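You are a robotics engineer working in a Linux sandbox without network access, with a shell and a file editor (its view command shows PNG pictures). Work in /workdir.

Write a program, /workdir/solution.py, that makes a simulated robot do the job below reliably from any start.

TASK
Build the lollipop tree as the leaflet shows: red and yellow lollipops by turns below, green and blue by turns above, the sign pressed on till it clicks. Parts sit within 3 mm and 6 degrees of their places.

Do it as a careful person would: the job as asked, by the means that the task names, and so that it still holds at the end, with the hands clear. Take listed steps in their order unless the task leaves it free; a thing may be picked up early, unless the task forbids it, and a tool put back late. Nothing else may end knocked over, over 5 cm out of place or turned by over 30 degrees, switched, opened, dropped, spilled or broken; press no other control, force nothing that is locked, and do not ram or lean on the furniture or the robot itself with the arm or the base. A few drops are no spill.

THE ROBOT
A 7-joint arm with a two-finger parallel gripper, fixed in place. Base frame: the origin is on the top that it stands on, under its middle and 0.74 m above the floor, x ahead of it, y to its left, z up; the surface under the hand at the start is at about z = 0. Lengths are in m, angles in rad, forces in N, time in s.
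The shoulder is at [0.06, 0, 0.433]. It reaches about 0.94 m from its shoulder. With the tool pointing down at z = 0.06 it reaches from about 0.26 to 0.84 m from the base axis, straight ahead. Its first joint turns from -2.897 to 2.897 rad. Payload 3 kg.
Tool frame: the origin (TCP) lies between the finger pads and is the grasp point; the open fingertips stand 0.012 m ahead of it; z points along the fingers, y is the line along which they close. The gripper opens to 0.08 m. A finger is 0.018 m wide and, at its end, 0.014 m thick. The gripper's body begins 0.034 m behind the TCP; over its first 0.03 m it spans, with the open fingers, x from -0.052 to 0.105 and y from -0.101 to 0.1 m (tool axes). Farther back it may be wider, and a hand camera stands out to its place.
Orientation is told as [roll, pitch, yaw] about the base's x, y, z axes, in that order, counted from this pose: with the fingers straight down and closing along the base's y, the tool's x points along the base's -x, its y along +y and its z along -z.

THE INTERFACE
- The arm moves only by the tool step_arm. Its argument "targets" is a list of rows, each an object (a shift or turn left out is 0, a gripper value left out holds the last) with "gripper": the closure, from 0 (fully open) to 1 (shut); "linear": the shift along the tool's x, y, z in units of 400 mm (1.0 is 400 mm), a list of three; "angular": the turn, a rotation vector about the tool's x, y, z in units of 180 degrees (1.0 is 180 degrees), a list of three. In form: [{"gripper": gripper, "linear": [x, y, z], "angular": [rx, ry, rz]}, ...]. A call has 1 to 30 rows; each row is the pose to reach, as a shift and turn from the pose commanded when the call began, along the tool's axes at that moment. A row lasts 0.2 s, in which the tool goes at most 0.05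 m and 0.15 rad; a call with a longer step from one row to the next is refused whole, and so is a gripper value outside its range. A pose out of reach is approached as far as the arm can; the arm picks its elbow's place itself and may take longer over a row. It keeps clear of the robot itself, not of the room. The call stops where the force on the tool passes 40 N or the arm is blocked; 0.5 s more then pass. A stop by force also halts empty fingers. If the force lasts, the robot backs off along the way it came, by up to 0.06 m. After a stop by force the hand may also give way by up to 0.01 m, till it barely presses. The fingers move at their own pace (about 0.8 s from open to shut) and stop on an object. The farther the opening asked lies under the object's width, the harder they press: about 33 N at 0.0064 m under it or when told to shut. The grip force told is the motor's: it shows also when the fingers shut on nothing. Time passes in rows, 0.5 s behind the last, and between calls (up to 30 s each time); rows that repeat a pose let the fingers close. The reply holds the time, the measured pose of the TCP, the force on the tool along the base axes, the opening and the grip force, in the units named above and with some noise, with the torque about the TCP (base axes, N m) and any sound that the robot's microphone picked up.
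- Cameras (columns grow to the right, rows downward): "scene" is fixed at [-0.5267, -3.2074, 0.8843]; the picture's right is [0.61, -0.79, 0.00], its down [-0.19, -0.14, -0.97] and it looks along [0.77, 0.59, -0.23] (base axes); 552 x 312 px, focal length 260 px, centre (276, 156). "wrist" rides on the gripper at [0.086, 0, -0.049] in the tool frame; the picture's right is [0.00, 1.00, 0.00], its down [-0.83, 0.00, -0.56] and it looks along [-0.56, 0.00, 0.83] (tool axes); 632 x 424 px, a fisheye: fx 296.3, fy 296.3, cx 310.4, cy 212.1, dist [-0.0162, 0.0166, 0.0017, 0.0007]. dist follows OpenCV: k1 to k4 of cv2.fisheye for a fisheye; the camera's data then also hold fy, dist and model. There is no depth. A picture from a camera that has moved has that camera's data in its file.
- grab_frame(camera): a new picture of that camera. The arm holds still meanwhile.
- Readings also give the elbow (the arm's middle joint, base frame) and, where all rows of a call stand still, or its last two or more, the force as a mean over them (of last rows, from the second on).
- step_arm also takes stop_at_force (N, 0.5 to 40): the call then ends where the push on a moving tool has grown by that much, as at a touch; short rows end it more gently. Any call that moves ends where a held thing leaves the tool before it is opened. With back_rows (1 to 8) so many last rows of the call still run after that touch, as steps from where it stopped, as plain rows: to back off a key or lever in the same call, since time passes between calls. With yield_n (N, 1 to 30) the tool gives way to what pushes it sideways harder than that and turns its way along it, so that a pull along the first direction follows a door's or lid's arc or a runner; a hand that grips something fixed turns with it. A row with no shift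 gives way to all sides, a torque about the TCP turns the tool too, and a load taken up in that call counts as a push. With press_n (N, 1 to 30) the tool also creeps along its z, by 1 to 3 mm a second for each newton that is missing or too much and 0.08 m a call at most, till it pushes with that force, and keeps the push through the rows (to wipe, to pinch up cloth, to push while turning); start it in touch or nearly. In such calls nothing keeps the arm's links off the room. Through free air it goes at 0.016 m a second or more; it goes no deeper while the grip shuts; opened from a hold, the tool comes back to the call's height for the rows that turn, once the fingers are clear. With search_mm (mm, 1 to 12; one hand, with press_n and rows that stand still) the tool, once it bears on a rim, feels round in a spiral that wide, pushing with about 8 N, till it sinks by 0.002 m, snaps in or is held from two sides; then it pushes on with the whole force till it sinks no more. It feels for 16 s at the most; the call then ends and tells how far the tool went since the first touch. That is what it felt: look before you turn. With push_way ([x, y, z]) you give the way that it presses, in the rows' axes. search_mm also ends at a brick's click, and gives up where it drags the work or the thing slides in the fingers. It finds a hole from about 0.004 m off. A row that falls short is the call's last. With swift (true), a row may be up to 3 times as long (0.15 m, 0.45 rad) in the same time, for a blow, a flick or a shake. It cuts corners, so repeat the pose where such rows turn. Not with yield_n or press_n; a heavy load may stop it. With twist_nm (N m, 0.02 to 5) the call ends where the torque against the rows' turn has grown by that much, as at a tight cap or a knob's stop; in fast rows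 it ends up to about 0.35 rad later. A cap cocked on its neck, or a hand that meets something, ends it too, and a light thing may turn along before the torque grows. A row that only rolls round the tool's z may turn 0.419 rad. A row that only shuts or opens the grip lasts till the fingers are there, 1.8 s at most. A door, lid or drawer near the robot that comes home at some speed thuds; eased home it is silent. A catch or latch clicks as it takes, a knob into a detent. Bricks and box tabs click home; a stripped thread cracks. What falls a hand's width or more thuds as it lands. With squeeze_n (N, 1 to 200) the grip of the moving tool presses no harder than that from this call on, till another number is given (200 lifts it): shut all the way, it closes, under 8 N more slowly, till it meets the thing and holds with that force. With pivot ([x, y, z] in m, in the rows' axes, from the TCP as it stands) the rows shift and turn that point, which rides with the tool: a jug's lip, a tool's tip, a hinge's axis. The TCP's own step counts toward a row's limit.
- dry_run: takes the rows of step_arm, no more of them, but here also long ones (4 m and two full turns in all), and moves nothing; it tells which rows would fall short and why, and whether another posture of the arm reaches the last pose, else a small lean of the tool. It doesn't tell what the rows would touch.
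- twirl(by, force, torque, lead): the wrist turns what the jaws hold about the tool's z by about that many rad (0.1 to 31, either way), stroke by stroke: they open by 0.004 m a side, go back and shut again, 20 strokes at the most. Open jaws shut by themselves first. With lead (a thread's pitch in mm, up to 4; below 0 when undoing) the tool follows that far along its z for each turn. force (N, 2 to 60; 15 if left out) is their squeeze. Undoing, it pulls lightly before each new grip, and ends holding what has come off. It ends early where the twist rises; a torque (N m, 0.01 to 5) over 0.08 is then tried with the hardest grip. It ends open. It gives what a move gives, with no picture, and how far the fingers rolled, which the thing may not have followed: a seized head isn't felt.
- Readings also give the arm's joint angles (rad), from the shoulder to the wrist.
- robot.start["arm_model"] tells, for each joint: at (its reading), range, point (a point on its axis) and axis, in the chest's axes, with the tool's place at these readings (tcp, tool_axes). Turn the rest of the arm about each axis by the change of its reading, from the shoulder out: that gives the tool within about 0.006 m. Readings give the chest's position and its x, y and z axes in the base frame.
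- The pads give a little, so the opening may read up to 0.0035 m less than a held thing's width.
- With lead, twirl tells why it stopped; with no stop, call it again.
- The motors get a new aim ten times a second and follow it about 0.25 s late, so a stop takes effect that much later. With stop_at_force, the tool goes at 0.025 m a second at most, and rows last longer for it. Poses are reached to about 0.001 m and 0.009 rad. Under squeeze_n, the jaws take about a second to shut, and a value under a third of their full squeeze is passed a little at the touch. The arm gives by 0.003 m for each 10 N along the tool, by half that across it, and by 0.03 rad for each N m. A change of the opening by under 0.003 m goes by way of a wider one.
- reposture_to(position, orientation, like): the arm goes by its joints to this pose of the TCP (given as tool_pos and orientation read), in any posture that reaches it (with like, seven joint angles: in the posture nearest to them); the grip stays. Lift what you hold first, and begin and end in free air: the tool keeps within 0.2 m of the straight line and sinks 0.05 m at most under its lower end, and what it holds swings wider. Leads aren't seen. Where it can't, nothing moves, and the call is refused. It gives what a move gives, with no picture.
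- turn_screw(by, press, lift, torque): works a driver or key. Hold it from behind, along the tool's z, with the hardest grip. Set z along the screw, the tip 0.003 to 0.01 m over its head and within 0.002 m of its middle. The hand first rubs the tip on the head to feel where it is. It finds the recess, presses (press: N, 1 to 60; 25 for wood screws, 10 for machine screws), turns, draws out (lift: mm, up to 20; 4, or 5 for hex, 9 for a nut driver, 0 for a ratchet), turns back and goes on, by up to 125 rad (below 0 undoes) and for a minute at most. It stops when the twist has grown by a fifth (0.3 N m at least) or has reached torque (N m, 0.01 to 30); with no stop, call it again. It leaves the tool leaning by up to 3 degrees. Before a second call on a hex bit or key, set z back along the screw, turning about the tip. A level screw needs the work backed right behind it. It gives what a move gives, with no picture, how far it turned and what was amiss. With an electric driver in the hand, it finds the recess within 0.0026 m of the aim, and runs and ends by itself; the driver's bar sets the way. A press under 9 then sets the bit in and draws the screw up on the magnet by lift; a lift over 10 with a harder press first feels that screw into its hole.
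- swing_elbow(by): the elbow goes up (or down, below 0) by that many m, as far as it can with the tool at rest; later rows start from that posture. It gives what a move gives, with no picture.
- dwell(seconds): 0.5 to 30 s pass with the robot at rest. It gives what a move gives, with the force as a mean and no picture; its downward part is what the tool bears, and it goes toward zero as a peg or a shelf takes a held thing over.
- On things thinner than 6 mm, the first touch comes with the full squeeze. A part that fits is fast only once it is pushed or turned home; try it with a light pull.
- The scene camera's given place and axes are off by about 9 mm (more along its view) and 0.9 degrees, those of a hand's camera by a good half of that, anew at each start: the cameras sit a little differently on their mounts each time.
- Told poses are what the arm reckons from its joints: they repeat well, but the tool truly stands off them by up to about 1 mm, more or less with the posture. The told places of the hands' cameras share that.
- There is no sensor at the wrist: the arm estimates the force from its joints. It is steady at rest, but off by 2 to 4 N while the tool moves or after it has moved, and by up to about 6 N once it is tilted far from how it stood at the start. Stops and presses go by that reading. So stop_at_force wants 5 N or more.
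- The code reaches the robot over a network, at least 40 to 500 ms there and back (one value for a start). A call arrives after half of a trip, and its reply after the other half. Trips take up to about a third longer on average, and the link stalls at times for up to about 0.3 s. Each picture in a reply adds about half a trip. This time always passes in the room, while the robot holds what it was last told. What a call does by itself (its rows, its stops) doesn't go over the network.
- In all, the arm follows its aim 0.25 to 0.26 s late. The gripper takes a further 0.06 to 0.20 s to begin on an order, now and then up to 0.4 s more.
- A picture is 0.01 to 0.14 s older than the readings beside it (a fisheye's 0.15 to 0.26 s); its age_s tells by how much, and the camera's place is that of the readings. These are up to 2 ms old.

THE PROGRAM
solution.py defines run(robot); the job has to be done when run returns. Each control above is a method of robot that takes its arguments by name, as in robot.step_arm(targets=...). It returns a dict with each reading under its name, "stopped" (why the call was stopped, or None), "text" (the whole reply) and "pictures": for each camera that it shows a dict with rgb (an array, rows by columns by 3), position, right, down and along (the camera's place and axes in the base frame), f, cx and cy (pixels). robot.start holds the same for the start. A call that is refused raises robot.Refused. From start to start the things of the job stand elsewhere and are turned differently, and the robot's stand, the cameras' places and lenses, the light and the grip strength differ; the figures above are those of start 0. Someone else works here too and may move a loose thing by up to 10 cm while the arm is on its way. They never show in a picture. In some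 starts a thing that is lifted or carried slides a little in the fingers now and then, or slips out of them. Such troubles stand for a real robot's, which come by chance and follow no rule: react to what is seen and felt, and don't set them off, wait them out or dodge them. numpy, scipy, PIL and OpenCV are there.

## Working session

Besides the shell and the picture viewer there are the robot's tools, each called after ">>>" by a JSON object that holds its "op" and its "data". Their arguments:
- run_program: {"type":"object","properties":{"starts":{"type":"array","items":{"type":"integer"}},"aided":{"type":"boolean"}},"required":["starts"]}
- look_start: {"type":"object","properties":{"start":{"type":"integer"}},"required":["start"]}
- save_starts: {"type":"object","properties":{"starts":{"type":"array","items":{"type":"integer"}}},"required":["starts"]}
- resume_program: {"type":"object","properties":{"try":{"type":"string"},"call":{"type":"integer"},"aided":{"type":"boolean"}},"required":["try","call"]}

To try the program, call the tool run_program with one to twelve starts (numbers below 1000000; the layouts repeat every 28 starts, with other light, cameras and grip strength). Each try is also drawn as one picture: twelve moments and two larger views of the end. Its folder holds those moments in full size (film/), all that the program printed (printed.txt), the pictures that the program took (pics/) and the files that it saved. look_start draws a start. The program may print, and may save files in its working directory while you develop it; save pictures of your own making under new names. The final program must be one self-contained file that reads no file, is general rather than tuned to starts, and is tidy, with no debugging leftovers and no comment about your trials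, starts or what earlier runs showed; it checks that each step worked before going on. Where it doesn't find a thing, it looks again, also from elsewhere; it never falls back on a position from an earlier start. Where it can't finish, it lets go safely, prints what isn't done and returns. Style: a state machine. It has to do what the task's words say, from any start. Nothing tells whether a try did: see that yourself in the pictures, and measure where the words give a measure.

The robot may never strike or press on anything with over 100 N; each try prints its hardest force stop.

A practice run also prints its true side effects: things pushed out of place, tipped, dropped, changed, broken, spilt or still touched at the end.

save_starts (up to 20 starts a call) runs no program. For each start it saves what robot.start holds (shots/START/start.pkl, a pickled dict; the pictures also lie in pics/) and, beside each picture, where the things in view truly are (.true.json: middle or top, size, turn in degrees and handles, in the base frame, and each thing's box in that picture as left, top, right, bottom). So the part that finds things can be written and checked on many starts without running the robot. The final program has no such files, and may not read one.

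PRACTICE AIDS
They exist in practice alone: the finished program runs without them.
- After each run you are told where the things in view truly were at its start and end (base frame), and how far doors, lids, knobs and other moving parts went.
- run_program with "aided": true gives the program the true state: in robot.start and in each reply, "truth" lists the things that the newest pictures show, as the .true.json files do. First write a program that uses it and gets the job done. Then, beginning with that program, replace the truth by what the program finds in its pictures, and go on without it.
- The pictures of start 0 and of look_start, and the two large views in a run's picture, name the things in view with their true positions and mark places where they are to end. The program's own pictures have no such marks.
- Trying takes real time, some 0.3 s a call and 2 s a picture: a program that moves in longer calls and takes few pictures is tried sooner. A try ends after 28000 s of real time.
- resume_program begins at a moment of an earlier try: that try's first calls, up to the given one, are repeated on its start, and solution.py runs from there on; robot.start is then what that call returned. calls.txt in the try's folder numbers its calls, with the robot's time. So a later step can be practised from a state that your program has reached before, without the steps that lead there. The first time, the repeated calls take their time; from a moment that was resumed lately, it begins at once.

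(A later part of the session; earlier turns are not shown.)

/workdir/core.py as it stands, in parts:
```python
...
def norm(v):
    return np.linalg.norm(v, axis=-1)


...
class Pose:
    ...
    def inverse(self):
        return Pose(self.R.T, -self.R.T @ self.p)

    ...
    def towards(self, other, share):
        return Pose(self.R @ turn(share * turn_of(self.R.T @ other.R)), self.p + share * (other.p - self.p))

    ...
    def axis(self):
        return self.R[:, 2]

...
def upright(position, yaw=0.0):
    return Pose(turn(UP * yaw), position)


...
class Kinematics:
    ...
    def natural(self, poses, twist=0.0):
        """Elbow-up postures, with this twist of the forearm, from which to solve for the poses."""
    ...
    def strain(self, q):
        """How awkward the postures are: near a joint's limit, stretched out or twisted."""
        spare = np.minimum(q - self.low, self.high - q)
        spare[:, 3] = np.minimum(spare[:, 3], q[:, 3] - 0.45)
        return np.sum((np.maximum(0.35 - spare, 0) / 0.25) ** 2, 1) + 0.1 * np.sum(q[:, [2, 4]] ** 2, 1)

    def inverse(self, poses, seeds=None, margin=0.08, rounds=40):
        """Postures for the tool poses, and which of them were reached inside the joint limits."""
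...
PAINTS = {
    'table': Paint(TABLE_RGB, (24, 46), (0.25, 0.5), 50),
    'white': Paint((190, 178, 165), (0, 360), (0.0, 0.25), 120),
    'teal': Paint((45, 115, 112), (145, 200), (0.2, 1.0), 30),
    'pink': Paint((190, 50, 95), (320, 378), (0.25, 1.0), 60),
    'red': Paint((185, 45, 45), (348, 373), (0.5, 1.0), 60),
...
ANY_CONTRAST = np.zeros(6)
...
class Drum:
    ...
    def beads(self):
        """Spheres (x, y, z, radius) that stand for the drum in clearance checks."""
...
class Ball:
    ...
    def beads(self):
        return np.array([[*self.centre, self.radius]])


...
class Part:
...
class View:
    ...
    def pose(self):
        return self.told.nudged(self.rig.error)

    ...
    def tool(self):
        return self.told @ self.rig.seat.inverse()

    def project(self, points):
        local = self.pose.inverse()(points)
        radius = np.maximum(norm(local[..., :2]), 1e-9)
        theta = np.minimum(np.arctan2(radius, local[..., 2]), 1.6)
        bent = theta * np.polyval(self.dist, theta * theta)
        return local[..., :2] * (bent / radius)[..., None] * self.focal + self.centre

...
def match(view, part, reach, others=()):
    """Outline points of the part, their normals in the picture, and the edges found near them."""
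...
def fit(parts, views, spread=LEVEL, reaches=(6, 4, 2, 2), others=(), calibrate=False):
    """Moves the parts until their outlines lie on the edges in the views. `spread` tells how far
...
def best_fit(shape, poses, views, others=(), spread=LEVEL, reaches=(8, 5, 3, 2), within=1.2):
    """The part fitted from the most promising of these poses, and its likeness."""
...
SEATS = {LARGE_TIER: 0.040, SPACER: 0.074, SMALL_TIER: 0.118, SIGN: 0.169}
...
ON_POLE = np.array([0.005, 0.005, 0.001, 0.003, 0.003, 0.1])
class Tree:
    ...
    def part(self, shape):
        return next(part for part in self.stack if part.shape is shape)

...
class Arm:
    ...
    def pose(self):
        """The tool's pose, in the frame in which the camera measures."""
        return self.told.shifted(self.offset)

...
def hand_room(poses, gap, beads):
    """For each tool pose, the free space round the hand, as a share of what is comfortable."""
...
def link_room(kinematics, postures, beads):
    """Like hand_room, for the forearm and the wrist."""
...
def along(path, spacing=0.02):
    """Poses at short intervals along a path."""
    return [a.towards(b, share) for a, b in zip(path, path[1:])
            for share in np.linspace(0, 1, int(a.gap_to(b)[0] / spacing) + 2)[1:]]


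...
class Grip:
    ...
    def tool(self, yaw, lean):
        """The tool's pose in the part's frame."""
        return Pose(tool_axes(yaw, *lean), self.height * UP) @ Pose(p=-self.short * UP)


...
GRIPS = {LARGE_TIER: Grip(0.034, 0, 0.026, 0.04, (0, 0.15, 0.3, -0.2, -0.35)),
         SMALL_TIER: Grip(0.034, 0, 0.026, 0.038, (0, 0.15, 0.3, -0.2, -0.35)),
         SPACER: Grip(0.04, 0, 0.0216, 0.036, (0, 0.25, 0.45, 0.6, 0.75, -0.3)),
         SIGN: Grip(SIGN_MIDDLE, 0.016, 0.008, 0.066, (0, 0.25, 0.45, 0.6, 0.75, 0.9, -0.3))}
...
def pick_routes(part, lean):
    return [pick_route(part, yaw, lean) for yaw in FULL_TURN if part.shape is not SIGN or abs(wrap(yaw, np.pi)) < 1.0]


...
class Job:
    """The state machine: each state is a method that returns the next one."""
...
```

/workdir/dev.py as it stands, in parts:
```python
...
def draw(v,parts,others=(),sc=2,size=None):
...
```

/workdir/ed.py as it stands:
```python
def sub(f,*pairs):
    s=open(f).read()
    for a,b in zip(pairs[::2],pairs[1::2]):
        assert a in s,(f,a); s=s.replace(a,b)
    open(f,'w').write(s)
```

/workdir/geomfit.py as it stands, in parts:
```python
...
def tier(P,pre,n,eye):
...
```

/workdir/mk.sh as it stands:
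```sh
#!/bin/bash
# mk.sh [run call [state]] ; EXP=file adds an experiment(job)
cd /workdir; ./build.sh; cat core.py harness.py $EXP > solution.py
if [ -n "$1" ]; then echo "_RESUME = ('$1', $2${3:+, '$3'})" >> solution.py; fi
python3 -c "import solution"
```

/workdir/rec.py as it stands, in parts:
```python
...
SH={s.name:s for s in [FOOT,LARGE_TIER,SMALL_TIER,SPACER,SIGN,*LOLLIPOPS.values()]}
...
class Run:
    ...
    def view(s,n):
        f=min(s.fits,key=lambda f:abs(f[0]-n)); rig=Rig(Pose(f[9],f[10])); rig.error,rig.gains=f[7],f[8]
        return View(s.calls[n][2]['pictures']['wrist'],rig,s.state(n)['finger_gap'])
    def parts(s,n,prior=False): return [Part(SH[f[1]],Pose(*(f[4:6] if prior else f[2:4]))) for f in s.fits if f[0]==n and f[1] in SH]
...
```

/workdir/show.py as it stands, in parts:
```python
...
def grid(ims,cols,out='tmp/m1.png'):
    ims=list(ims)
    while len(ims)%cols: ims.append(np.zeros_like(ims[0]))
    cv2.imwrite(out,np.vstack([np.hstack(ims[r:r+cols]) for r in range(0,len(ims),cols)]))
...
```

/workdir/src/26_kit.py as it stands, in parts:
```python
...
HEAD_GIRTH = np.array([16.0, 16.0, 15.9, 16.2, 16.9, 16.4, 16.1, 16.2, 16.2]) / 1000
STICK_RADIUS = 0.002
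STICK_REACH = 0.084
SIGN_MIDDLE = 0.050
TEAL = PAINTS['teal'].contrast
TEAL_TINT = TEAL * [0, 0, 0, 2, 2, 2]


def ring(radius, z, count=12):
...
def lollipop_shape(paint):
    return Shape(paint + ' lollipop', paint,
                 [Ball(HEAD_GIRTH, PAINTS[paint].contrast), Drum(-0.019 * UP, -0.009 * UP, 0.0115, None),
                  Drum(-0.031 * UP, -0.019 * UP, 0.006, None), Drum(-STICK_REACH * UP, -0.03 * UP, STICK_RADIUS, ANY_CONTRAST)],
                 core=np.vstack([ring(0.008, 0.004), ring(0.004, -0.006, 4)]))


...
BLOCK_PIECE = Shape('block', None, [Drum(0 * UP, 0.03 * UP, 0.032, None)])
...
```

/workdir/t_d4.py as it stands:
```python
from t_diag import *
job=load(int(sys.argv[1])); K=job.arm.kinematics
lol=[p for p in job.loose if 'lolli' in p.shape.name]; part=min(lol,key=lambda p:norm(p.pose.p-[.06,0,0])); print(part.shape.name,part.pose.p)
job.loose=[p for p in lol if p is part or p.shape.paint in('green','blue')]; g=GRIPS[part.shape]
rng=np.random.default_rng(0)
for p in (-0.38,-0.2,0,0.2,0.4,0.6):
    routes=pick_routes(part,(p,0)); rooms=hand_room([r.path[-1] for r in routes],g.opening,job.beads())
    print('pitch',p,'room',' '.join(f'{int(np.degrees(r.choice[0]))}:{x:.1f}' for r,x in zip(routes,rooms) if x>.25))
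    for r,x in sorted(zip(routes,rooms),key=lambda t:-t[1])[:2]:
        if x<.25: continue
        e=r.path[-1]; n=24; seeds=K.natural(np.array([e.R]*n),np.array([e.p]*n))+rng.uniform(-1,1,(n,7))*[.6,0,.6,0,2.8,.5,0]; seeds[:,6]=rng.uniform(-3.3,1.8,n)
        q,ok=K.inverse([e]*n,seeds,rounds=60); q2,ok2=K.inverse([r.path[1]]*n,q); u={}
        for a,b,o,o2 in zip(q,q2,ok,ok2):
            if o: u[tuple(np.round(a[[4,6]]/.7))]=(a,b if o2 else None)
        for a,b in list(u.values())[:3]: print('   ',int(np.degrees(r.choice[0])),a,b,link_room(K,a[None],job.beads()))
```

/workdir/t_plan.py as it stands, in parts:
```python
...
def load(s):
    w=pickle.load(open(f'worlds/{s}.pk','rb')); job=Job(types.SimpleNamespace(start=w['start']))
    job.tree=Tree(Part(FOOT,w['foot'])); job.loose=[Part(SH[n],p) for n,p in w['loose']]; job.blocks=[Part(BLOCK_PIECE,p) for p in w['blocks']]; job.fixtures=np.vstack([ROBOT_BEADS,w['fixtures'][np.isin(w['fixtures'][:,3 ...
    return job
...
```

View /workdir/tmp/m1.png

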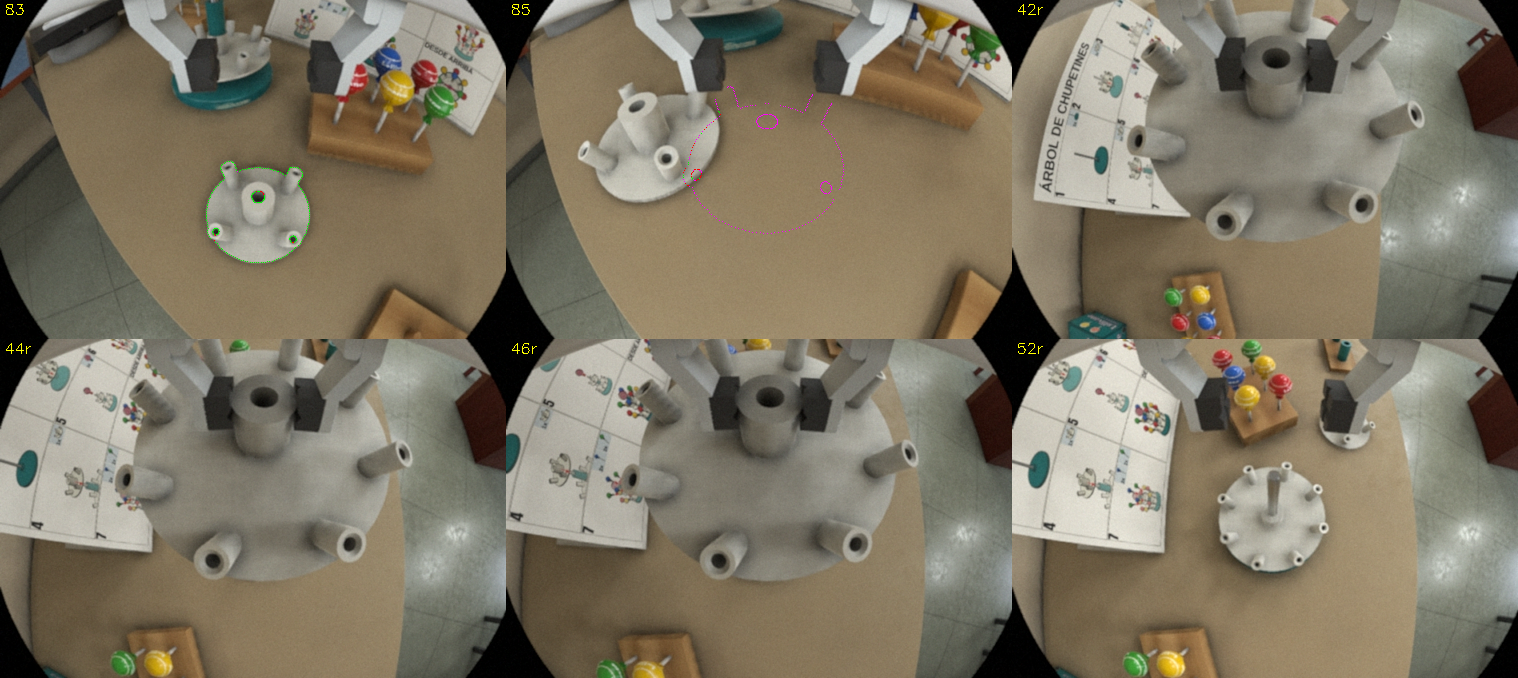

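```bash
cd /workdir
cat > t_g.py <<'E'
from rec import *
import re
def groups(R):
    out=[];cur=None
    for l in open(R.dir+'/log.txt'):
        m=re.match(r'\[(\d+)\] t=\d+ (\w+) ?(.*)',l)
        if m:
            if m[2]=='carry': cur=[m[3].strip(),[]]; out.append(cur)
            if m[2]=='insert': cur=None
        m=re.match(r'\s+fit@(\d+) (.*) score',l)
        if m and cur and m[2]==cur[0]: cur[1].append(int(m[1]))
    return out
if __name__=='__main__':
    R=Run(sys.argv[1]); ims=[]
    for name,ns in groups(R):
        if 'lolli' not in name: continue
        v=R.view(ns[0]); p=[p for p in R.parts(ns[0]) if 'lolli' in p.shape.name][0]
        c=v.project(p.pose([0,0,-0.072])); x,y=c.astype(int)
        im=draw(v,[p],sc=4)[::-1,::-1][max(y-40,0)*4:(y+40)*4,(x-20)*4:(x+20)*4][::-1,::-1]
        raw=draw(v,[],sc=4)[::-1,::-1][max(y-40,0)*4:(y+40)*4,(x-20)*4:(x+20)*4][::-1,::-1]
        ims.append(np.ascontiguousarray(np.hstack([im,raw])))
    show.grid(ims,6)
E
python3 t_g.py 018s6
```

```text
(no output)
```

View /workdir/tmp/m1.png

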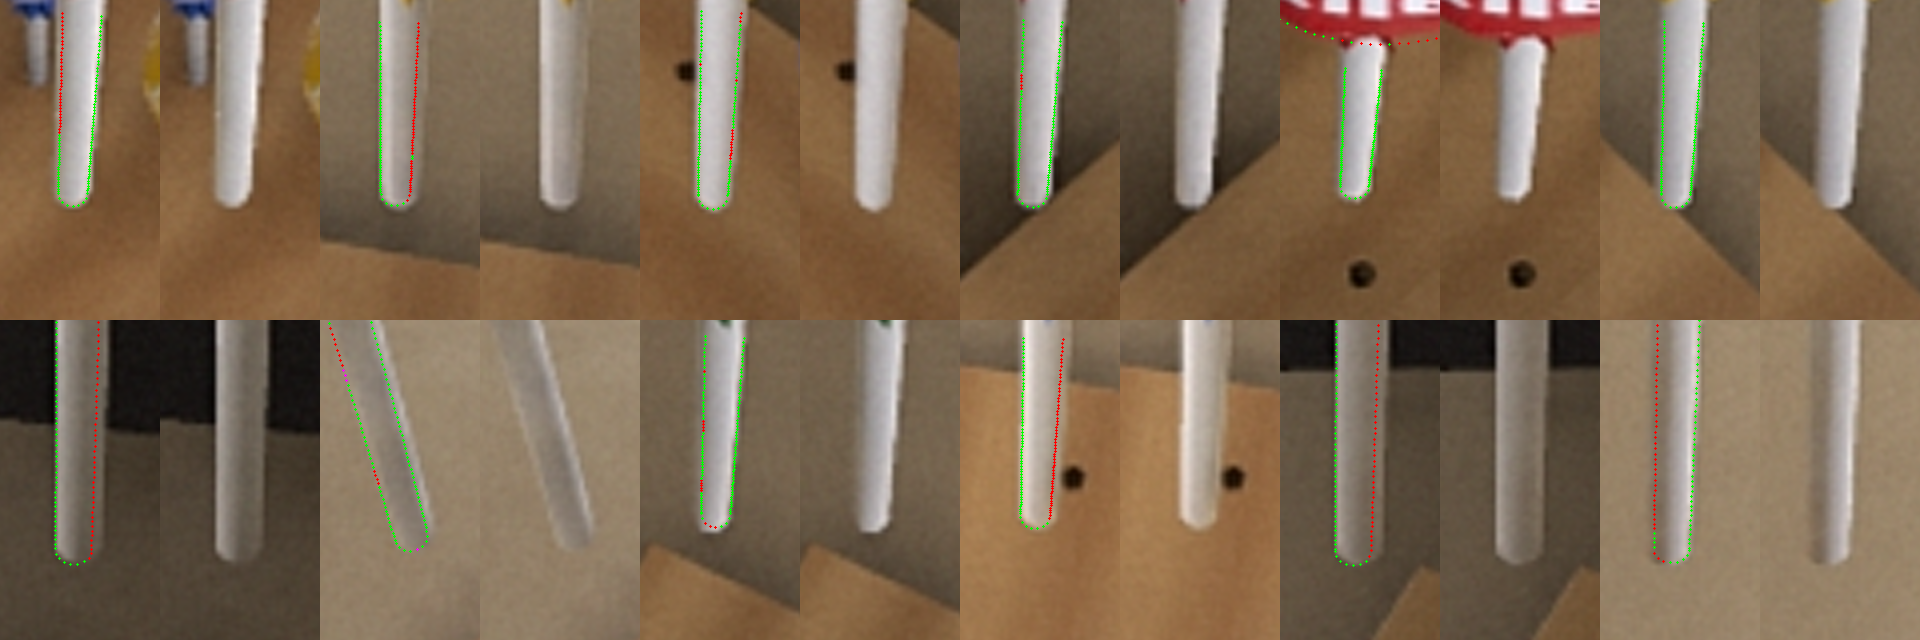

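```bash
cd /workdir; cat > t_g2.py <<'E'
from t_g import *
import core
R=Run('018s6'); G=[(n,ns) for n,ns in groups(R) if 'lolli' in n]
W=PAINTS['white'].contrast
print(W)
for label,con in (('any',ANY_CONTRAST),('white',W),('tint',W*[0,0,0,2,2,2]),('mix',W*[.4,.4,.4,2,2,2])):
  for rad in (0.002,0.0023,0.0026):
    res=[]
    for name,ns in G:
        sh=SH[name]; st=sh.solids[-1]; st.contrast=con; st.radius=rad
        v=R.view(ns[0]); p0=[p for p in R.parts(ns[0],True) if p.shape is sh][0]; p=Part(sh,p0.pose)
        fit([p],[v],np.array([0.0005,0.0005,0.0005,0.04,0.04,0.1]),(8,5,3,2))
        pts,nn,tr,off,s=match(v,p,2); loc=p.pose.inverse()(pts); k=loc[:,2]<-0.05; e=loc[:,2]<-0.0835
        res.append((np.median(off[k]),np.mean((abs(off[k])<1)&(s[k]>5)),np.mean((abs(off[e])<1)&(s[e]>5)),np.median(s[e]),*(1000*(v.tool.inverse()(p.pose([0,0,-.084]))-v.tool.inverse()(p0.pose([0,0,-.084]))))))
    res=np.array(res); print(label,rad,res.mean(0)[:4],'tipstrength',res[:,3].round(0),'\n   dx',res[:,4].round(1),'dy',res[:,5].round(1))
E
python3 t_g2.py
```

```text
[ 0.3   0.35  0.38 -0.35  0.02  0.36]
any 0.002 [ 0.25  0.75  0.86 44.47] tipstrength [52. 56. 57. 63. 66. 56. 22.  9. 66. 36. 28. 22.] 
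   dx [-1.4 -0.3  1.7 -0.3 -0.6  0.4 -0.6 -0.3 -0.6  0.   0.3 -0.9] dy [ 0.2 -0.2 -0.4  0.6 -0.4  0.2 -0.8 -0.8 -0.1 -0.3 -0.   0.4]
any 0.0023 [ 0.08  0.93  0.95 44.82] tipstrength [57. 54. 58. 63. 70. 59. 19. 11. 66. 35. 25. 20.] 
   dx [-1.7 -0.1  1.4 -0.8 -1.3 -0.2 -0.6 -1.5 -0.2 -0.2  0.1 -0.8] dy [ 0.1 -0.6 -0.5  0.5 -0.5  0.3 -1.3 -0.7  0.5 -0.8 -0.5  0.7]
any 0.0026 [-0.25  0.86  0.85 38.16] tipstrength [55. 50. 55. 64. 34. 30. 19. 10. 68. 33. 23. 17.] 
   dx [-2.5 -0.6  0.5 -1.4 -3.9 -3.7 -1.5 -3.6 -0.4 -0.8 -0.5 -1.3] dy [ 0.2 -0.8 -0.6  0.5 -0.5  0.1 -1.4 -1.2  0.9 -0.8 -0.7  0.9]
white 0.002 [ 0.26  0.69  0.78 35.35] tipstrength [48. 39. 47. 46. 53. 47. 18.  3. 49. 32. 21. 22.] 
   dx [-1.3 -0.2  1.8 -0.2 -0.2  0.5 -0.7  0.3 -0.2  0.1  0.3 -2. ] dy [ 0.1 -0.1 -0.3  0.6 -0.3  0.2 -0.7 -2.1  0.  -0.2  0.   0.2]
white 0.0023 [ 0.16  0.88  0.84 34.7 ] tipstrength [50. 38. 49. 47. 54. 49. 16.  1. 51. 31. 19. 11.] 
   dx [-1.5 -0.1  1.5 -0.6 -1.   0.  -0.6  3.3 -0.3 -0.2  0.1 -2.9] dy [ 0.2 -0.6 -0.5  0.6 -0.4  0.3 -1.3 -1.8  0.5 -0.8 -0.5  0.5]
white 0.0026 [-0.19  0.89  0.87 33.59] tipstrength [50. 36. 47. 47. 53. 47. 14.  7. 50. 30. 18.  4.] 
   dx [-2.3 -0.6  0.8 -1.2 -1.7 -1.4 -1.4 -0.7 -0.4 -0.7 -0.4 -1.3] dy [ 0.1 -0.8 -0.6  0.4 -0.4  0.2 -1.4 -1.4  0.8 -0.8 -0.7  1. ]
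tint 0.002 [ 0.29  0.55  0.77 20.24] tipstrength [34. 15. 30. 29. 32. 24.  9.  7. 19. 21. 10. 12.] 
   dx [-1.   0.3  2.1  0.2  0.   0.7 -0.8 -0.7  0.7  0.1  0.2 -0.9] dy [-0.4  0.1 -0.8  1.1  0.1 -0.2 -0.6 -2.1  0.   0.1  0.1  0.2]
tint 0.0023 [ 0.29  0.75  0.91 20.42] tipstrength [35. 15. 31. 32. 32. 25. 10.  7. 19. 21.  9. 11.] 
   dx [-1.3  0.2  1.8  0.1 -0.2  0.5 -0.9 -0.5  0.2 -0.   0.1 -1. ] dy [ 0.2 -0.3 -0.5  0.6 -0.3  0.2 -0.9 -1.7  0.2 -0.4 -0.2  0.5]
tint 0.0026 [-0.    0.89  0.93 19.96] tipstrength [35. 14. 30. 32. 32. 24.  8.  7. 19. 21.  9.  8.] 
   dx [-1.8 -0.1  1.4 -0.5 -0.9 -0.1 -1.  -1.1 -0.1 -0.4 -0.2 -1.2] dy [ 0.1 -0.6 -0.5  0.4 -0.4  0.3 -1.3 -1.4  0.5 -0.7 -0.5  0.8]
mix 0.002 [ 0.3   0.61  0.79 29.73] tipstrength [47. 26. 42. 38. 45. 40. 14.  6. 34. 29. 16. 18.] 
   dx [-1.1  0.   1.9  0.1 -0.1  0.6 -0.8  0.1  0.3  0.2  0.3 -1.1] dy [-0.2 -0.1 -0.3  0.9 -0.1  0.1 -0.7 -2.1  0.1 -0.1  0.1  0.3]
mix 0.0023 [ 0.2   0.81  0.92 29.71] tipstrength [49. 26. 43. 41. 45. 41. 14.  7. 34. 29. 15. 12.] 
   dx [-1.3  0.1  1.7 -0.2 -0.5  0.3 -0.7  0.1 -0.1 -0.1  0.1 -1.1] dy [ 0.2 -0.4 -0.5  0.6 -0.3  0.3 -1.1 -1.7  0.3 -0.7 -0.4  0.6]
mix 0.0026 [-0.1   0.92  0.94 28.67] tipstrength [47. 25. 42. 41. 45. 40. 12.  9. 34. 29. 14.  6.] 
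   dx [-2.  -0.4  1.2 -0.8 -1.2 -0.5 -1.3 -0.9 -0.3 -0.6 -0.3 -1.2] dy [ 0.1 -0.7 -0.5  0.4 -0.4  0.3 -1.3 -1.4  0.7 -0.7 -0.6  0.9]
```

```bash
cd /workdir; python3 - <<'E'
from ed import sub
sub('src/26_kit.py','STICK_RADIUS = 0.002\n','STICK_RADIUS = 0.0023\n',"STICK_RADIUS, ANY_CONTRAST)","STICK_RADIUS, PALER)","TEAL_TINT = TEAL * [0, 0, 0, 2, 2, 2]\n","TEAL_TINT = TEAL * [0, 0, 0, 2, 2, 2]\nPALER = PAINTS['white'].contrast * [0.4, 0.4, 0.4, 2, 2, 2]\n")
E
./mk.sh; cat > snap.py <<'E'
from rec import *
import io,core
SHX=dict(SH,block=BLOCK_PIECE)
def snaps(R):
    out=[]
    with open(R.dir+'/states.pkl','rb') as f:
        while True:
            try: out.append(pickle.load(f))
            except Exception: return out
def job_of(b):
    job=Job.__new__(Job); u=pickle.Unpickler(io.BytesIO(b))
    u.persistent_load=lambda k:{'shape':lambda:SHX[k[1]],'robot':lambda:None,'none':lambda:None,'class':lambda:getattr(core,k[1]),'job':lambda:job}[k[0]]()
    job.__dict__.update(u.load()); return job
def job_at(R,n,name=None): return job_of([s for s in snaps(R) if s[0]==n and name in (None,s[1])][0][2])
E
cat > t_t.py <<'E'
from snap import *
from t_g import groups
R=Run('018s6'); G=[(n,ns) for n,ns in groups(R) if 'lolli' in n]; S=snaps(R)
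for label,spread in (('old',ON_POLE),('tilt',np.array([.005,.005,.0003,.015,.015,.1])),('flat',np.array([.005,.005,.0003,.002,.002,.1]))):
    print(label)
    for name,ns in G:
        job=job_of([s for s in S if s[1]=='align' and ns[0]<s[0]<ns[1]][0][2]); tier,idx=job.route.choice[0]; t=job.tree.part(tier); out=[]
        for n in ns[1:4]:
            v=R.view(n); job.part.pose=v.tool@job.hold; others=[o for o in job.tree.parts() if o is not t]+[job.part]
            f,sc=best_fit(tier,[upright(t.pose.p,t.pose.yaw)],[v],others,spread); m=f.pose@tier.mouths[idx]; m0=t.pose@tier.mouths[idx]
            out.append(f"{sc:.2f} m{(m0.inverse()(m.p)*1000).round(1)} c{((f.pose.p-[.3415,.433,SEATS[tier]])*1000).round(1)} t{np.degrees(f.pose.axis[:2]).round(1)}")
        print('  ',tier.name[0],idx,' | '.join(out[1:]),out[0][:22])
E
python3 t_t.py
```

```text
old
   l 3 0.88 m[1.3 0.2 0.3] c[-0.9 -0.6 -0. ] t[-0.1 -0.1] | 0.91 m[ 1.7 -0.3  1. ] c[-1.8 -0.4  0.6] t[-0.1 -0.1] 0.98 m[0.8 0.7 1.2] c[
   l 4 0.88 m[-0.3  3.5 -0. ] c[-0.2 -0.7  0.2] t[-0.  -0.2] | 0.89 m[-0.2  3.5 -0.2] c[-0.3 -0.7  0. ] t[-0.  -0.3] 0.95 m[0.8 2.9 0.2] c[
   l 2 0.75 m[ 1.7 -0.3  1.5] c[-1.9  1.   1. ] t[-0.3 -0.4] | 0.59 m[ 1.3 -0.9  0.2] c[-1.1  1.1 -0.1] t[-0.3 -0.5] 0.94 m[ 0.6 -1.   0.8]
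   l 5 0.80 m[2.7 4.7 1.4] c[ 0.6 -1.1  0.3] t[-0.2 -0.4] | 0.73 m[2.5 4.4 1.3] c[ 0.2 -1.1  0.2] t[-0.3 -0.5] 0.91 m[2.2 5.3 1.4] c[
   l 1 0.74 m[2.1 0.9 2.9] c[-1.1  1.4  2. ] t[-0.  -0.2] | 0.79 m[2.5 0.2 2.7] c[-0.8  1.9  1.7] t[-0.1 -0.2] 0.96 m[2.  0.1 0.9] c[
   l 6 0.79 m[2.1 4.7 1.1] c[0.9 0.2 0.5] t[-0.  -0.6] | 0.80 m[2.2 5.1 1.8] c[ 1.3 -0.4  1.2] t[ 0.1 -0.6] 0.94 m[1.8 5.1 0.9] c[
   l 0 0.78 m[ 1.4  3.1 -0. ] c[-0.8  1.1 -0.4] t[ 0.5 -0.7] | 0.80 m[ 1.8  2.7 -0.1] c[-0.5  1.3 -0.6] t[ 0.5 -0.6] 0.00 m[ 0.6  0.  -0.7]
   l 7 0.93 m[ 0.6 -1.4 -0.1] c[0.7 0.7 0.2] t[0.5 0.1] | 0.86 m[ 1.  -1.2 -0.7] c[ 0.9  0.7 -0.4] t[0.5 0.2] 1.00 m[-0.6  0.  -0.2]
   s 0 0.86 m[ 0.7  9.2 -0.2] c[-0.4 -0.2 -0.4] t[0.1 0. ] | 0.82 m[ 0.9  8.3 -0.1] c[-0.8  0.3 -0.3] t[0.1 0. ] 0.52 m[2.3 0.1 1. ] c[
   s 1 0.82 m[1.3 1.7 2.4] c[ 1.1 -1.1  1.9] t[-0.1 -0.3] | 0.69 m[1.  2.4 1. ] c[ 0.7 -0.7  0.6] t[-0.2 -0.3] 0.88 m[0.8 2.6 0.7] c[
   s 3 0.62 m[1.  0.2 0.4] c[ 0.1  0.1 -0.2] t[ 0.2 -0.5] | 0.58 m[-0.7  2.  -1.5] c[ 0.6 -2.3 -1.6] t[ 0.3 -0.5] 0.72 m[ 3.1 -0.   1.3]
   s 2 0.79 m[2.  0.1 0.4] c[ 0.4  1.  -0.2] t[ 0.3 -0.4] | 0.68 m[ 2.4 -0.6 -0.2] c[ 0.5  1.2 -1. ] t[ 0.3 -0.5] 0.96 m[ 1.5  0.3 -0.1]
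tilt
   l 3 0.89 m[1.3 0.3 0.2] c[-0.9 -0.6 -0. ] t[-0.1 -0.2] | 0.90 m[ 1.7 -0.3  0.3] c[-1.4 -0.3  0.3] t[-0.4 -0.3] 0.97 m[0.6 0.8 1. ] c[
   l 4 0.88 m[-0.3  3.5 -0.7] c[-0.1 -0.3  0.1] t[-0.1 -0.7] | 0.86 m[-0.1  3.6 -0.8] c[-0.1 -0.4  0. ] t[-0.2 -0.8] 0.95 m[0.8 3.1 0.4] c[
   l 2 0.84 m[ 1.9  0.3 -0.6] c[-0.8  1.   0.3] t[-1.8 -1.7] | 0.84 m[ 2.1  0.  -0.8] c[-0.8  1.3  0.3] t[-2.  -1.7] 0.94 m[ 0.7 -0.2  0.3]
   l 5 0.91 m[ 3.1  4.  -0.2] c[ 0.5 -0.2  0.3] t[-0.8 -2.5] | 0.92 m[ 2.8  3.6 -0.2] c[ 0.1 -0.1  0.4] t[-0.8 -2.5] 0.90 m[2.5 5.  0.7] c[
   l 1 0.89 m[1.5 1.2 2.6] c[-1.   1.6  0.3] t[ 0.2 -2. ] | 0.92 m[1.9 0.  1.9] c[-0.2  2.   0.1] t[-0.3 -1.7] 0.98 m[1.5 1.1 1.6] c[
   l 6 0.93 m[2.2 4.3 0.2] c[0.4 0.6 0.4] t[ 0.6 -2.1] | 0.91 m[ 2.2  4.4 -0.1] c[0.1 0.3 0.4] t[ 0.8 -2. ] 0.95 m[1.9 4.3 0.4] c[
   l 0 0.82 m[1.7 2.6 1.3] c[-0.8  2.   0.1] t[ 1.  -1.3] | 0.81 m[2.  2.5 0.6] c[-0.5  2.  -0.3] t[ 0.8 -1. ] 0.00 m[ 0.6  0.  -0.7]
   l 7 0.92 m[ 0.5 -1.3 -0.9] c[ 0.3  0.5 -0.1] t[0.8 0.2] | 0.85 m[ 1.  -1.2 -1.1] c[ 0.6  0.6 -0.4] t[0.8 0.3] 1.00 m[-0.6 -0.2 -0.4]
   s 0 0.86 m[0.7 9.3 0.3] c[-0.7 -0.4 -0. ] t[0.3 0.1] | 0.84 m[0.9 8.5 0.3] c[-1.1  0.1 -0.1] t[ 0.4 -0. ] 0.52 m[2.3 0.2 0.7] c[
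   s 1 0.82 m[ 1.4  0.9 -0.1] c[0.5 0.1 0.3] t[-0.9 -2.4] | 0.83 m[1.3 0.3 0.1] c[ 0.5 -0.1  0.3] t[-1.3 -2.5] 0.91 m[ 1.   1.3 -0.1]
   s 3 0.77 m[0.8 0.1 1.6] c[-0.1  1.1  0.1] t[ 0.2 -2. ] | 0.67 m[0.1 0.3 1.2] c[ 0.3  0.5 -0.2] t[ 0.1 -2.5] 0.68 m[ 2.7 -0.2  1. ]
   s 2 0.81 m[ 1.7 -0.9  1. ] c[0.5 1.2 0. ] t[ 0.7 -1.7] | 0.74 m[ 0.9 -0.2  1.1] c[ 0.3  1.2 -0.3] t[-0.2 -2.1] 0.96 m[ 0.7 -0.1  1.2]
flat
   l 3 0.88 m[1.3 0.2 0.4] c[-1.  -0.7 -0. ] t[-0. -0.] | 0.91 m[ 1.6 -0.3  0.8] c[-1.7 -0.4  0.4] t[-0.1 -0.1] 0.97 m[0.9 0.7 0.4] c[
   l 4 0.88 m[-0.4  3.5 -0. ] c[-0.2 -0.7  0.1] t[-0.  -0.1] | 0.88 m[-0.2  3.4 -0.1] c[-0.3 -0.8 -0. ] t[-0.  -0.1] 0.95 m[0.8 2.8 0.4] c[
   l 2 0.69 m[ 1.4 -0.4  0.6] c[-1.5  0.8  0.1] t[-0.1 -0.2] | 0.56 m[ 1.3 -0.9  0.3] c[-1.2  1.  -0.2] t[-0.1 -0.2] 0.92 m[ 0.7 -1.2  0.3]
   l 5 0.75 m[2.6 4.8 1.2] c[ 0.4 -1.1  0. ] t[-0.1 -0.2] | 0.66 m[2.4 4.5 1.2] c[ 0.1 -1.2  0. ] t[-0.1 -0.1] 0.90 m[2.3 5.4 1.1] c[
   l 1 0.70 m[1.9 0.4 0.8] c[-0.3  0.8  0.2] t[-0.  -0.1] | 0.79 m[ 2.3 -1.7  0.8] c[-0.1  1.4  0.2] t[-0.  -0.1] 0.96 m[ 2.  -0.   0.6]
   l 6 0.74 m[2.  4.8 0.7] c[0.7 0.1 0.1] t[-0.  -0.2] | 0.72 m[1.9 5.7 0.7] c[ 0.7 -0.3  0.1] t[-0.  -0.2] 0.93 m[1.8 5.2 0.6] c[
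   l 0 0.69 m[ 1.5  3.3 -0.2] c[-0.7  1.  -0.2] t[ 0.2 -0.3] | 0.71 m[ 1.8  2.9 -0.4] c[-0.4  1.1 -0.5] t[ 0.3 -0.3] 0.00 m[ 0.6  0.  -0.7]
   l 7 0.94 m[ 0.5 -1.4  0.1] c[0.8 0.8 0.3] t[0.3 0.1] | 0.86 m[ 1.1 -1.2 -0.1] c[ 1.2  0.9 -0.1] t[0.3 0.1] 1.00 m[-0.6  0.  -0.3]
   s 0 0.86 m[0.8 9.2 0. ] c[-0.6 -0.3 -0.2] t[0.1 0. ] | 0.83 m[1.  8.3 0.1] c[-0.9  0.2 -0.2] t[0.1 0. ] 0.52 m[2.3 0.2 0.7] c[
   s 1 0.74 m[0.7 2.1 0.6] c[ 0.4 -0.3  0.4] t[-0.  -0.1] | 0.65 m[0.9 2.4 0.5] c[ 0.4 -0.5  0.1] t[-0.1 -0.1] 0.88 m[0.8 2.7 0.4] c[
   s 3 0.59 m[ 1.9 -0.4  0.7] c[-0.2  1.  -0. ] t[ 0.1 -0.2] | 0.50 m[0.2 1.1 0. ] c[ 0.3 -1.  -0.1] t[ 0.1 -0.2] 0.67 m[ 2.9 -0.3  1. ]
   s 2 0.78 m[2.1 0.2 0.5] c[ 0.5  1.1 -0.1] t[ 0.1 -0.2] | 0.71 m[2.8 0.5 0.3] c[ 0.7  1.6 -0.6] t[ 0.1 -0.2] 0.92 m[1.5 0.1 0.4] c[
```

```bash
cd /workdir; cat t_diag.py | head -30; cat mkworld.py; python3 t_d4.py 3; python3 t_d4.py 2
```

```text
from t_plan import *
def diag(K,routes,gap,beads,tag):
    if not routes: print(tag,'none'); return
    rooms=hand_room([r.path[-1] for r in routes],gap,beads)
    ends=[r.path[-1] for r in routes]; q=K.natural(ends); ok=rooms>LEAST_ROOM; out=[f'n {len(routes)} room {ok.sum()} max {rooms.max():.2f}']
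    for k in reversed(range(len(routes[0].path))):
        b=q; q,s=K.inverse([r.path[k] for r in routes],b); ok&=s; a=ok.sum(); lr=link_room(K,q,beads); 
        i=np.argmax(ok*(2+rooms)); ok&=lr>LEAST_ROOM; out.append(f'| k{k} ik {a} link {ok.sum()}'+(f' {q[i]}' if a and k==3 else ''))
    out.append(str(np.array([hand_room(along(routes[i].path+routes[i].back),gap,beads).min() for i in np.flatnonzero(ok)])))
    print(tag,*out)
if __name__=='__main__':
    job=load(int(sys.argv[1])); K=job.arm.kinematics; what=sys.argv[2]; print('foot',job.tree.guide.pose.p)
    if what=='near':
        b=bearing(job.tree.guide.pose.p-K.points[0])
        for sh in SEATS: job.tree.stack.append(Part(sh,job.tree.seat(sh,b+float(sys.argv[3])))); job.loose=[p for p in job.loose if p.shape is not sh]
        job.tree.filled={(LARGE_TIER,k):('red','yellow')[k%2] for k in (3,5)}
        g=GRIPS[LOLLIPOPS['red']]
        for lean in g.leans[:9]:
            hold=g.tool(0,lean).inverse(); routes=[r for r in (socket_route(job.tree,hold,(LARGE_TIER,4),s) for s in FULL_TURN) if r.cost<0.9]
            diag(K,routes,g.opening,job.beads(pole=False),lean)
    else:
        job.part=[p for p in job.loose if p.shape.name.startswith(what)][0]; g=GRIPS[job.part.shape]; print(job.part.pose.p,job.part.pose.yaw)
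        for sh in SEATS:
            if sh is job.part.shape: break
            job.loose=[p for p in job.loose if p.shape is not sh]
        for lean in g.leans: diag(K,pick_routes(job.part,lean),g.opening,np.vstack([job.beads(),job.part.beads()]),lean)
from rec import *
import types
def world(vs,start,foot):
    job=Job(types.SimpleNamespace(start=start)); job.arm.rig=vs[0].rig; job.arm.rig.error=np.zeros(6); job.arm.rig.gains=None
    job.tree=Tree(Part(FOOT,upright(foot*FLAT))); job.take_stock(vs)
    return dict(start={k:v for k,v in start.items()},foot=job.tree.stack[0].pose,loose=[(p.shape.name,p.pose) for p in job.loose],blocks=[p.pose for p in job.blocks],fixtures=job.fixtures)
if __name__=='__main__':
  for a in sys.argv[1:]:
    if a.startswith('r'):
        R=Run(a[1:]); s=int(R.dir.split('start')[1])%28; looks=R.looks()[1:9]; vs=[R.view(n) for n in looks]
        for v in vs: v.rig=vs[0].rig
        st=R.calls[0][2]; vs[0].rig.gains=None; foot=standing_poses(FOOT,Chart(vs,np.array([0.4,0,0]),0.8))[0].p
    else:
        s=int(a); vs=load_views(f'data/s{s}/v*.pkl'); st=pickle.load(open(f'data/s{s}/start.pkl','rb')); foot=np.array([t for t in truth_of(s) if 'foot' in t['name']][0]['centre'])
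    w=world(vs,st,foot); print(s,len(w['loose'])); pickle.dump(w,open(f'worlds/{s}.pk','wb'))
red lollipop [ 0.19 -0.02  0.09]
pitch -0.38 room 
pitch -0.2 room 
pitch 0 room 160:0.3
red lollipop [0.21 0.01 0.09]
pitch -0.38 room 
pitch -0.2 room 180:0.4 190:0.4 200:0.3Traceback (most recent call last):
  File "/workdir/t_d4.py", line 11, in <module>
    e=r.path[-1]; n=24; seeds=K.natural(np.array([e.R]*n),np.array([e.p]*n))+rng.uniform(-1,1,(n,7))*[.6,0,.6,0,2.8,.5,0]; seeds[:,6]=rng.uniform(-3.3,1.8,n)
                              ~~~~~~~~~^^^^^^^^^^^^^^^^^^^^^^^^^^^^^^^^^^^^^
  File "/workdir/core.py", line 131, in natural
    R = np.array([pose.R for pose in poses])
                  ^^^^^^
AttributeError: 'numpy.ndarray' object has no attribute 'R'
Traceback (most recent call last):
  File "/workdir/t_d4.py", line 11, in <module>
    e=r.path[-1]; n=24; seeds=K.natural(np.array([e.R]*n),np.array([e.p]*n))+rng.uniform(-1,1,(n,7))*[.6,0,.6,0,2.8,.5,0]; seeds[:,6]=rng.uniform(-3.3,1.8,n)
                              ~~~~~~~~~^^^^^^^^^^^^^^^^^^^^^^^^^^^^^^^^^^^^^
  File "/workdir/core.py", line 131, in natural
    R = np.array([pose.R for pose in poses])
                  ^^^^^^
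AttributeError: 'numpy.ndarray' object has no attribute 'R'
```

```bash
cd /workdir; cat > t_d4.py <<'E'
from t_diag import *
job=load(int(sys.argv[1])); K=job.arm.kinematics
print(K.low,K.high); print(K.points.round(3).tolist())
lol=[p for p in job.loose if 'lolli' in p.shape.name]; part=min(lol,key=lambda p:norm(p.pose.p-[.06,0,0])); print(part.shape.name,part.pose.p,[(p.shape.paint,p.pose.p[:2].round(3).tolist()) for p in lol if norm(p.pose.p-part.pose.p)<.15])
job.loose=[p for p in lol if p is part or p.shape.paint in('green','blue')]; g=GRIPS[part.shape]; job.part=part
rng=np.random.default_rng(0); B=job.beads()
for p in (-0.5,-0.38,-0.2,0,0.2,0.4,0.6):
  for roll in (0,.3,-.3):
    routes=pick_routes(part,(p,roll)); rooms=hand_room([r.path[-1] for r in routes],g.opening,B); out=[]
    for r,x in zip(routes,rooms):
        if x<.25: continue
        e=r.path[-1]; n=16; seeds=K.natural([e]*n)+rng.uniform(-1,1,(n,7))*[.9,0,.9,0,2.8,.5,0]; seeds[:,6]=rng.uniform(-3.3,1.8,n)
        q,ok=K.inverse([e]*n,seeds,rounds=60); ok&=link_room(K,q,B)>.25
        if ok.any():
            k=np.argmin(K.strain(q)+100*~ok); out.append(f'\n    {int(np.degrees(r.choice[0]))}: room {x:.1f} path {hand_room(along(r.path+r.back),g.opening,B).min():.1f} strain {K.strain(q)[k]:.1f} {q[k]}')
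        else: out.append(f'{int(np.degrees(r.choice[0]))}x')
    if out: print((p,roll),*[o for o in out if o[0]!='\n'],*[o for o in out if o[0]=='\n'][:2])
E
python3 t_d4.py 3; python3 t_d4.py 2
```

```text
[-2.86 -1.73 -2.86  0.1  -2.86 -0.58 -3.65] [2.86 1.73 2.86 3.04 2.86 3.12 2.08]
[[0.06, 0.0, 0.433], [0.06, 0.0, 0.433], [0.032, -0.002, 0.748], [0.114, 0.009, 0.755], [0.435, 0.052, 0.534], [0.435, 0.052, 0.534], [0.522, 0.064, 0.427]]
red lollipop [ 0.19 -0.02  0.09] [('red', [0.267, -0.096]), ('red', [0.188, -0.02]), ('yellow', [0.219, -0.112]), ('yellow', [0.249, -0.053]), ('green', [0.237, -0.004]), ('blue', [0.203, -0.065])]
(0, 0) 160x
(0, 0.3) 
    150: room 0.4 path 0.4 strain 1.6 [ 0.28  0.4  -0.42  2.96 -2.12  0.13 -0.62] 
    160: room 0.4 path 0.3 strain 1.7 [ 0.32  0.4  -0.41  2.96 -2.22  0.16 -0.62]
(0.2, 0) 
    140: room 0.3 path 0.3 strain 1.6 [-1.01  0.46  0.2   2.96 -2.12  0.13 -1.13] 
    150: room 0.6 path 0.6 strain 1.6 [-0.89  0.44  0.14  2.96 -2.09  0.12 -1.27]
(0.2, 0.3) 
    150: room 0.3 path 0.3 strain 1.1 [ 0.69  0.68 -0.82  2.88 -1.88 -0.31 -0.83] 
    160: room 0.4 path 0.4 strain 1.3 [ 0.77  0.66 -0.86  2.93 -1.77 -0.27 -1.07]
(0.4, 0) 
    150: room 0.5 path 0.5 strain 1.1 [-0.91  0.73  0.77  2.78  2.06 -0.4   1.46]
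[-2.86 -1.73 -2.86  0.1  -2.86 -0.58 -3.65] [2.86 1.73 2.86 3.04 2.86 3.12 2.08]
[[0.06, 0.0, 0.433], [0.06, 0.0, 0.433], [0.024, 0.026, 0.746], [0.09, -0.022, 0.758], [0.324, -0.191, 0.491], [0.324, -0.191, 0.491], [0.395, -0.242, 0.384]]
red lollipop [0.21 0.01 0.09] [('red', [0.32, -0.002]), ('red', [0.212, 0.011]), ('yellow', [0.291, -0.043]), ('yellow', [0.279, 0.023]), ('green', [0.241, 0.053]), ('blue', [0.251, -0.016])]
(-0.5, 0) 
    10: room 0.3 path 0.3 strain 1.3 [-0.94  0.46  0.65  2.96 -1.06  0.56  0.66]
(-0.2, 0) 180x 190x 200x
(-0.2, 0.3) 180x 190x
(-0.2, -0.3) 
    200: room 0.4 path 0.3 strain 1.7 [-0.59  0.39  0.45  2.96  2.35  0.27  0.28]
(0, 0) 
    180: room 0.7 path 0.7 strain 1.8 [ 1.02  0.44 -0.43  2.96  2.44  0.28  1.3 ] 
    190: room 0.9 path 0.9 strain 1.8 [ 1.02  0.44 -0.43  2.96  2.44  0.28  1.13]
(0, 0.3) 
    180: room 0.4 path 0.4 strain 1.4 [ 1.39  0.61 -0.39  2.89  2.32  0.09  1.84] 
    190: room 0.7 path 0.7 strain 1.5 [ 1.61  0.67 -0.48  2.92  2.34  0.19  1.78]
(0.2, 0) 
    180: room 0.5 path 0.5 strain 1.5 [0.49 0.4  0.01 2.95 1.86 0.09 1.77] 
    190: room 0.8 path 0.8 strain 1.5 [ 0.62  0.41 -0.07  2.95  1.86  0.11  1.66]
(0.2, 0.3) 
    190: room 0.3 path 0.3 strain 1.5 [ 0.71  0.55  0.09  2.88  1.91 -0.18  1.91] 
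    200: room 0.5 path 0.5 strain 1.3 [ 1.12  0.57 -0.17  2.9   1.96 -0.04  1.83]
(0.2, -0.3) 
    190: room 0.3 path 0.3 strain 1.0 [-0.1   0.59 -0.4   2.85 -1.85 -0.34 -2.02]
(0.4, 0) 
    190: room 0.5 path 0.5 strain 1.5 [ 0.66  0.74 -0.7   2.69 -2.17 -0.47 -1.16]
```

```bash
cd /workdir; cat exp_head.py; cat lay.py | head -30; python3 - <<'E'
import json,glob,numpy as np
rows=[]
for s in range(28):
    T={}
    for f in glob.glob(f'shots/{s}/**/*.true.json',recursive=True):
        d=json.load(open(f)); d=d if isinstance(d,list) else d.get('things',d)
        for t in d: T[(t['name'],tuple(t.get('centre',t.get('middle',[0,0,0]))))]=t
    L=sorted([np.array(k[1][:2]) for k in T if 'large lolli' in k[0]],key=lambda p:np.hypot(p[0]-.06,p[1]))
    if L: print(s,len(L),[(p.round(2).tolist(),round(float(np.hypot(p[0]-.06,p[1])),3)) for p in L[:3]] if np.hypot(L[0][0]-.06,L[0][1])<.23 else '')
E
```

```text
def P(tag,r):
    t=r['text'].split('\n'); keep=[l for l in t if not l.startswith(('joint','elbow','chest','moment'))]
    print(tag,' | '.join(keep)[:600])
def F(arm,tag,r=None):
    r=arm.last; print(tag,np.round(arm.told.p*1000,1),r['contact_force'],r.get('mean force'),(r['stopped'] or '')[:18],r.get('heard') or '')
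_note=Arm.note
def note(self,r): _note(self,r); self.last=r
Arm.note=note
def make_arm(robot):
    robot.start.setdefault('pictures',{})
    if 'wrist' not in robot.start['pictures']: robot.start['pictures']=robot.grab_frame(camera='wrist')['pictures']
    if 'arm_model' not in robot.start:
        Kinematics.__init__=lambda s,st:None
    return Arm(robot)
from dev import *
def layout(s):
    T={}
    L=[t for f in glob.glob(f'shots/{s}/**/*.true.json',recursive=True) for t in (lambda j:j if isinstance(j,list) else j.get('things',j))(json.load(open(f)))]
    L+=truth_of(s)
    for t in L: T[(t['name'],tuple(np.round(t['centre'],3)))]=t
    return list(T.values())
if __name__=='__main__':
    import collections
    for s in range(28):
        if s!=16: c=collections.Counter(t['name'] for t in layout(s)); print(s,[c[n] for n in ('tree foot','large tier','small tier','spacer tube','swirl sign','large lollipop','lollipop block','leaflet')],end=' | ')
0 12 [([0.21, 0.16], 0.22), ([0.2, 0.21], 0.25), ([0.26, 0.17], 0.261)]
1 12 
2 12 [([0.21, 0.01], 0.152), ([0.24, 0.05], 0.187), ([0.25, -0.02], 0.193)]
3 9 [([0.24, -0.01], 0.178), ([0.25, -0.05], 0.199), ([0.27, -0.1], 0.229)]
4 12 [([0.23, -0.02], 0.174), ([0.22, -0.07], 0.177), ([0.28, -0.04], 0.222)]
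5 12 [([0.26, -0.1], 0.225), ([0.3, -0.07], 0.252), ([0.29, -0.14], 0.269)]
6 12 
7 10 
8 12 [([0.22, -0.16], 0.228), ([0.26, -0.12], 0.23), ([0.26, -0.19], 0.276)]
9 12 
10 10 [([0.23, 0.06], 0.18), ([0.22, 0.11], 0.194), ([0.28, 0.07], 0.228)]
11 10 [([0.24, 0.13], 0.226), ([0.24, 0.18], 0.253), ([0.29, 0.14], 0.269)]
12 8 
13 12 [([0.2, 0.15], 0.206), ([0.25, 0.14], 0.233), ([0.22, 0.2], 0.251)]
14 12 [([0.25, 0.0], 0.191), ([0.28, 0.04], 0.225), ([0.29, -0.03], 0.231)]
15 12 [([0.22, 0.15], 0.22), ([0.26, 0.11], 0.222), ([0.26, 0.18], 0.269)]
17 12 [([0.28, -0.01], 0.224), ([0.3, -0.05], 0.247), ([0.33, 0.01], 0.271)]
18 12 
19 12 [([0.22, 0.0], 0.162), ([0.25, -0.03], 0.195), ([0.26, 0.04], 0.203)]
20 12 
21 12 [([0.25, -0.07], 0.199), ([0.22, -0.12], 0.202), ([0.29, -0.09], 0.248)]
22 12 [([0.21, 0.16], 0.219), ([0.26, 0.16], 0.256), ([0.21, 0.21], 0.256)]
23 12 [([0.25, -0.06], 0.202), ([0.27, -0.1], 0.237), ([0.3, -0.04], 0.241)]
24 11 
25 12 
26 12 
27 11 
```

```bash
cd /workdir; cat > t_d5.py <<'E'
from t_diag import *
S=int(sys.argv[1]); job=load(S); K=job.arm.kinematics
lol=[p for p in job.loose if 'lolli' in p.shape.name]; part=min(lol,key=lambda p:norm(p.pose.p-[.06,0,0]))
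job.loose=[p for p in lol if p is part or p.shape.paint in('green','blue')]; g=GRIPS[part.shape]; job.part=part
rng=np.random.default_rng(0); B=job.beads(); C=[]
for p in (-0.5,-0.38,-0.2,0,0.1,0.2,0.3,0.4,0.6):
  for roll in (0,.15,-.15,.3,-.3):
    routes=pick_routes(part,(p,roll)); rooms=hand_room([r.path[-1] for r in routes],g.opening,B)
    for r,x in zip(routes,rooms):
        if x<.25: continue
        e=r.path[-1]; n=24; seeds=K.natural([e]*n)+rng.uniform(-1,1,(n,7))*[.9,0,.9,0,2.8,.5,0]; seeds[:,6]=rng.uniform(-3.3,1.8,n)
        q,ok=K.inverse([e]*n,seeds,rounds=60,margin=.05); ok&=link_room(K,q,B)>.25
        if not ok.any(): continue
        Q={}; st=K.strain(q); fails=[]
        for name,pose,fr in (('b',r.path[2],None),('l',r.back[0],None),('m',r.back[0].towards(r.path[1],.5),'l'),('c',r.path[1],'m'),('a',r.path[0],'c')):
            Q[name],o=K.inverse([pose]*n,Q[fr] if fr else q,margin=.05); was=ok.any(); ok&=o; st=np.maximum(st,K.strain(Q[name]))
            if was and not ok.any(): fails.append(name)
        if ok.any():
            k=np.argmin(st+100*~ok); C.append((r,q[k],{a:b[k] for a,b in Q.items()})); print(len(C)-1,(p,roll),int(np.degrees(r.choice[0])),f'room {x:.1f} strain {st[k]:.1f}',q[k],Q['l'][k],Q['c'][k])
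        else: print('  fail',(p,roll),int(np.degrees(r.choice[0])),fails)
pickle.dump([([(t.R,t.p) for t in r.path+r.back],q,Q,r.choice) for r,q,Q in C],open(f'tmp/cand{S}.pk','wb'))
E
python3 t_d5.py 3
```

```text
  fail (0, 0.15) 140 ['c']
  fail (0, 0.15) 150 ['c']
  fail (0, 0.15) 160 ['c']
  fail (0, 0.3) 150 ['c']
  fail (0, 0.3) 160 ['c']
  fail (0.1, 0) 140 ['c']
  fail (0.1, 0) 150 ['c']
  fail (0.1, 0) 160 ['c']
  fail (0.1, 0.15) 150 ['c']
  fail (0.1, 0.15) 160 ['c']
  fail (0.1, -0.15) 150 ['c']
  fail (0.1, -0.15) 160 ['c']
  fail (0.1, 0.3) 150 ['m']
  fail (0.1, 0.3) 160 ['c']
  fail (0.2, 0) 140 ['c']
  fail (0.2, 0) 150 ['c']
  fail (0.2, 0) 160 ['c']
  fail (0.2, 0.15) 150 ['m']
  fail (0.2, 0.15) 160 ['m']
  fail (0.2, -0.15) 140 ['c']
  fail (0.2, -0.15) 150 ['c']
  fail (0.2, 0.3) 150 ['m']
  fail (0.2, 0.3) 160 ['m']
  fail (0.3, 0) 150 ['m']
  fail (0.3, 0.15) 150 ['m']
  fail (0.3, 0.15) 160 ['m']
  fail (0.3, -0.15) 140 ['m']
  fail (0.3, -0.15) 150 ['m']
  fail (0.4, 0) 150 ['m']
  fail (0.4, -0.15) 140 ['m']
```

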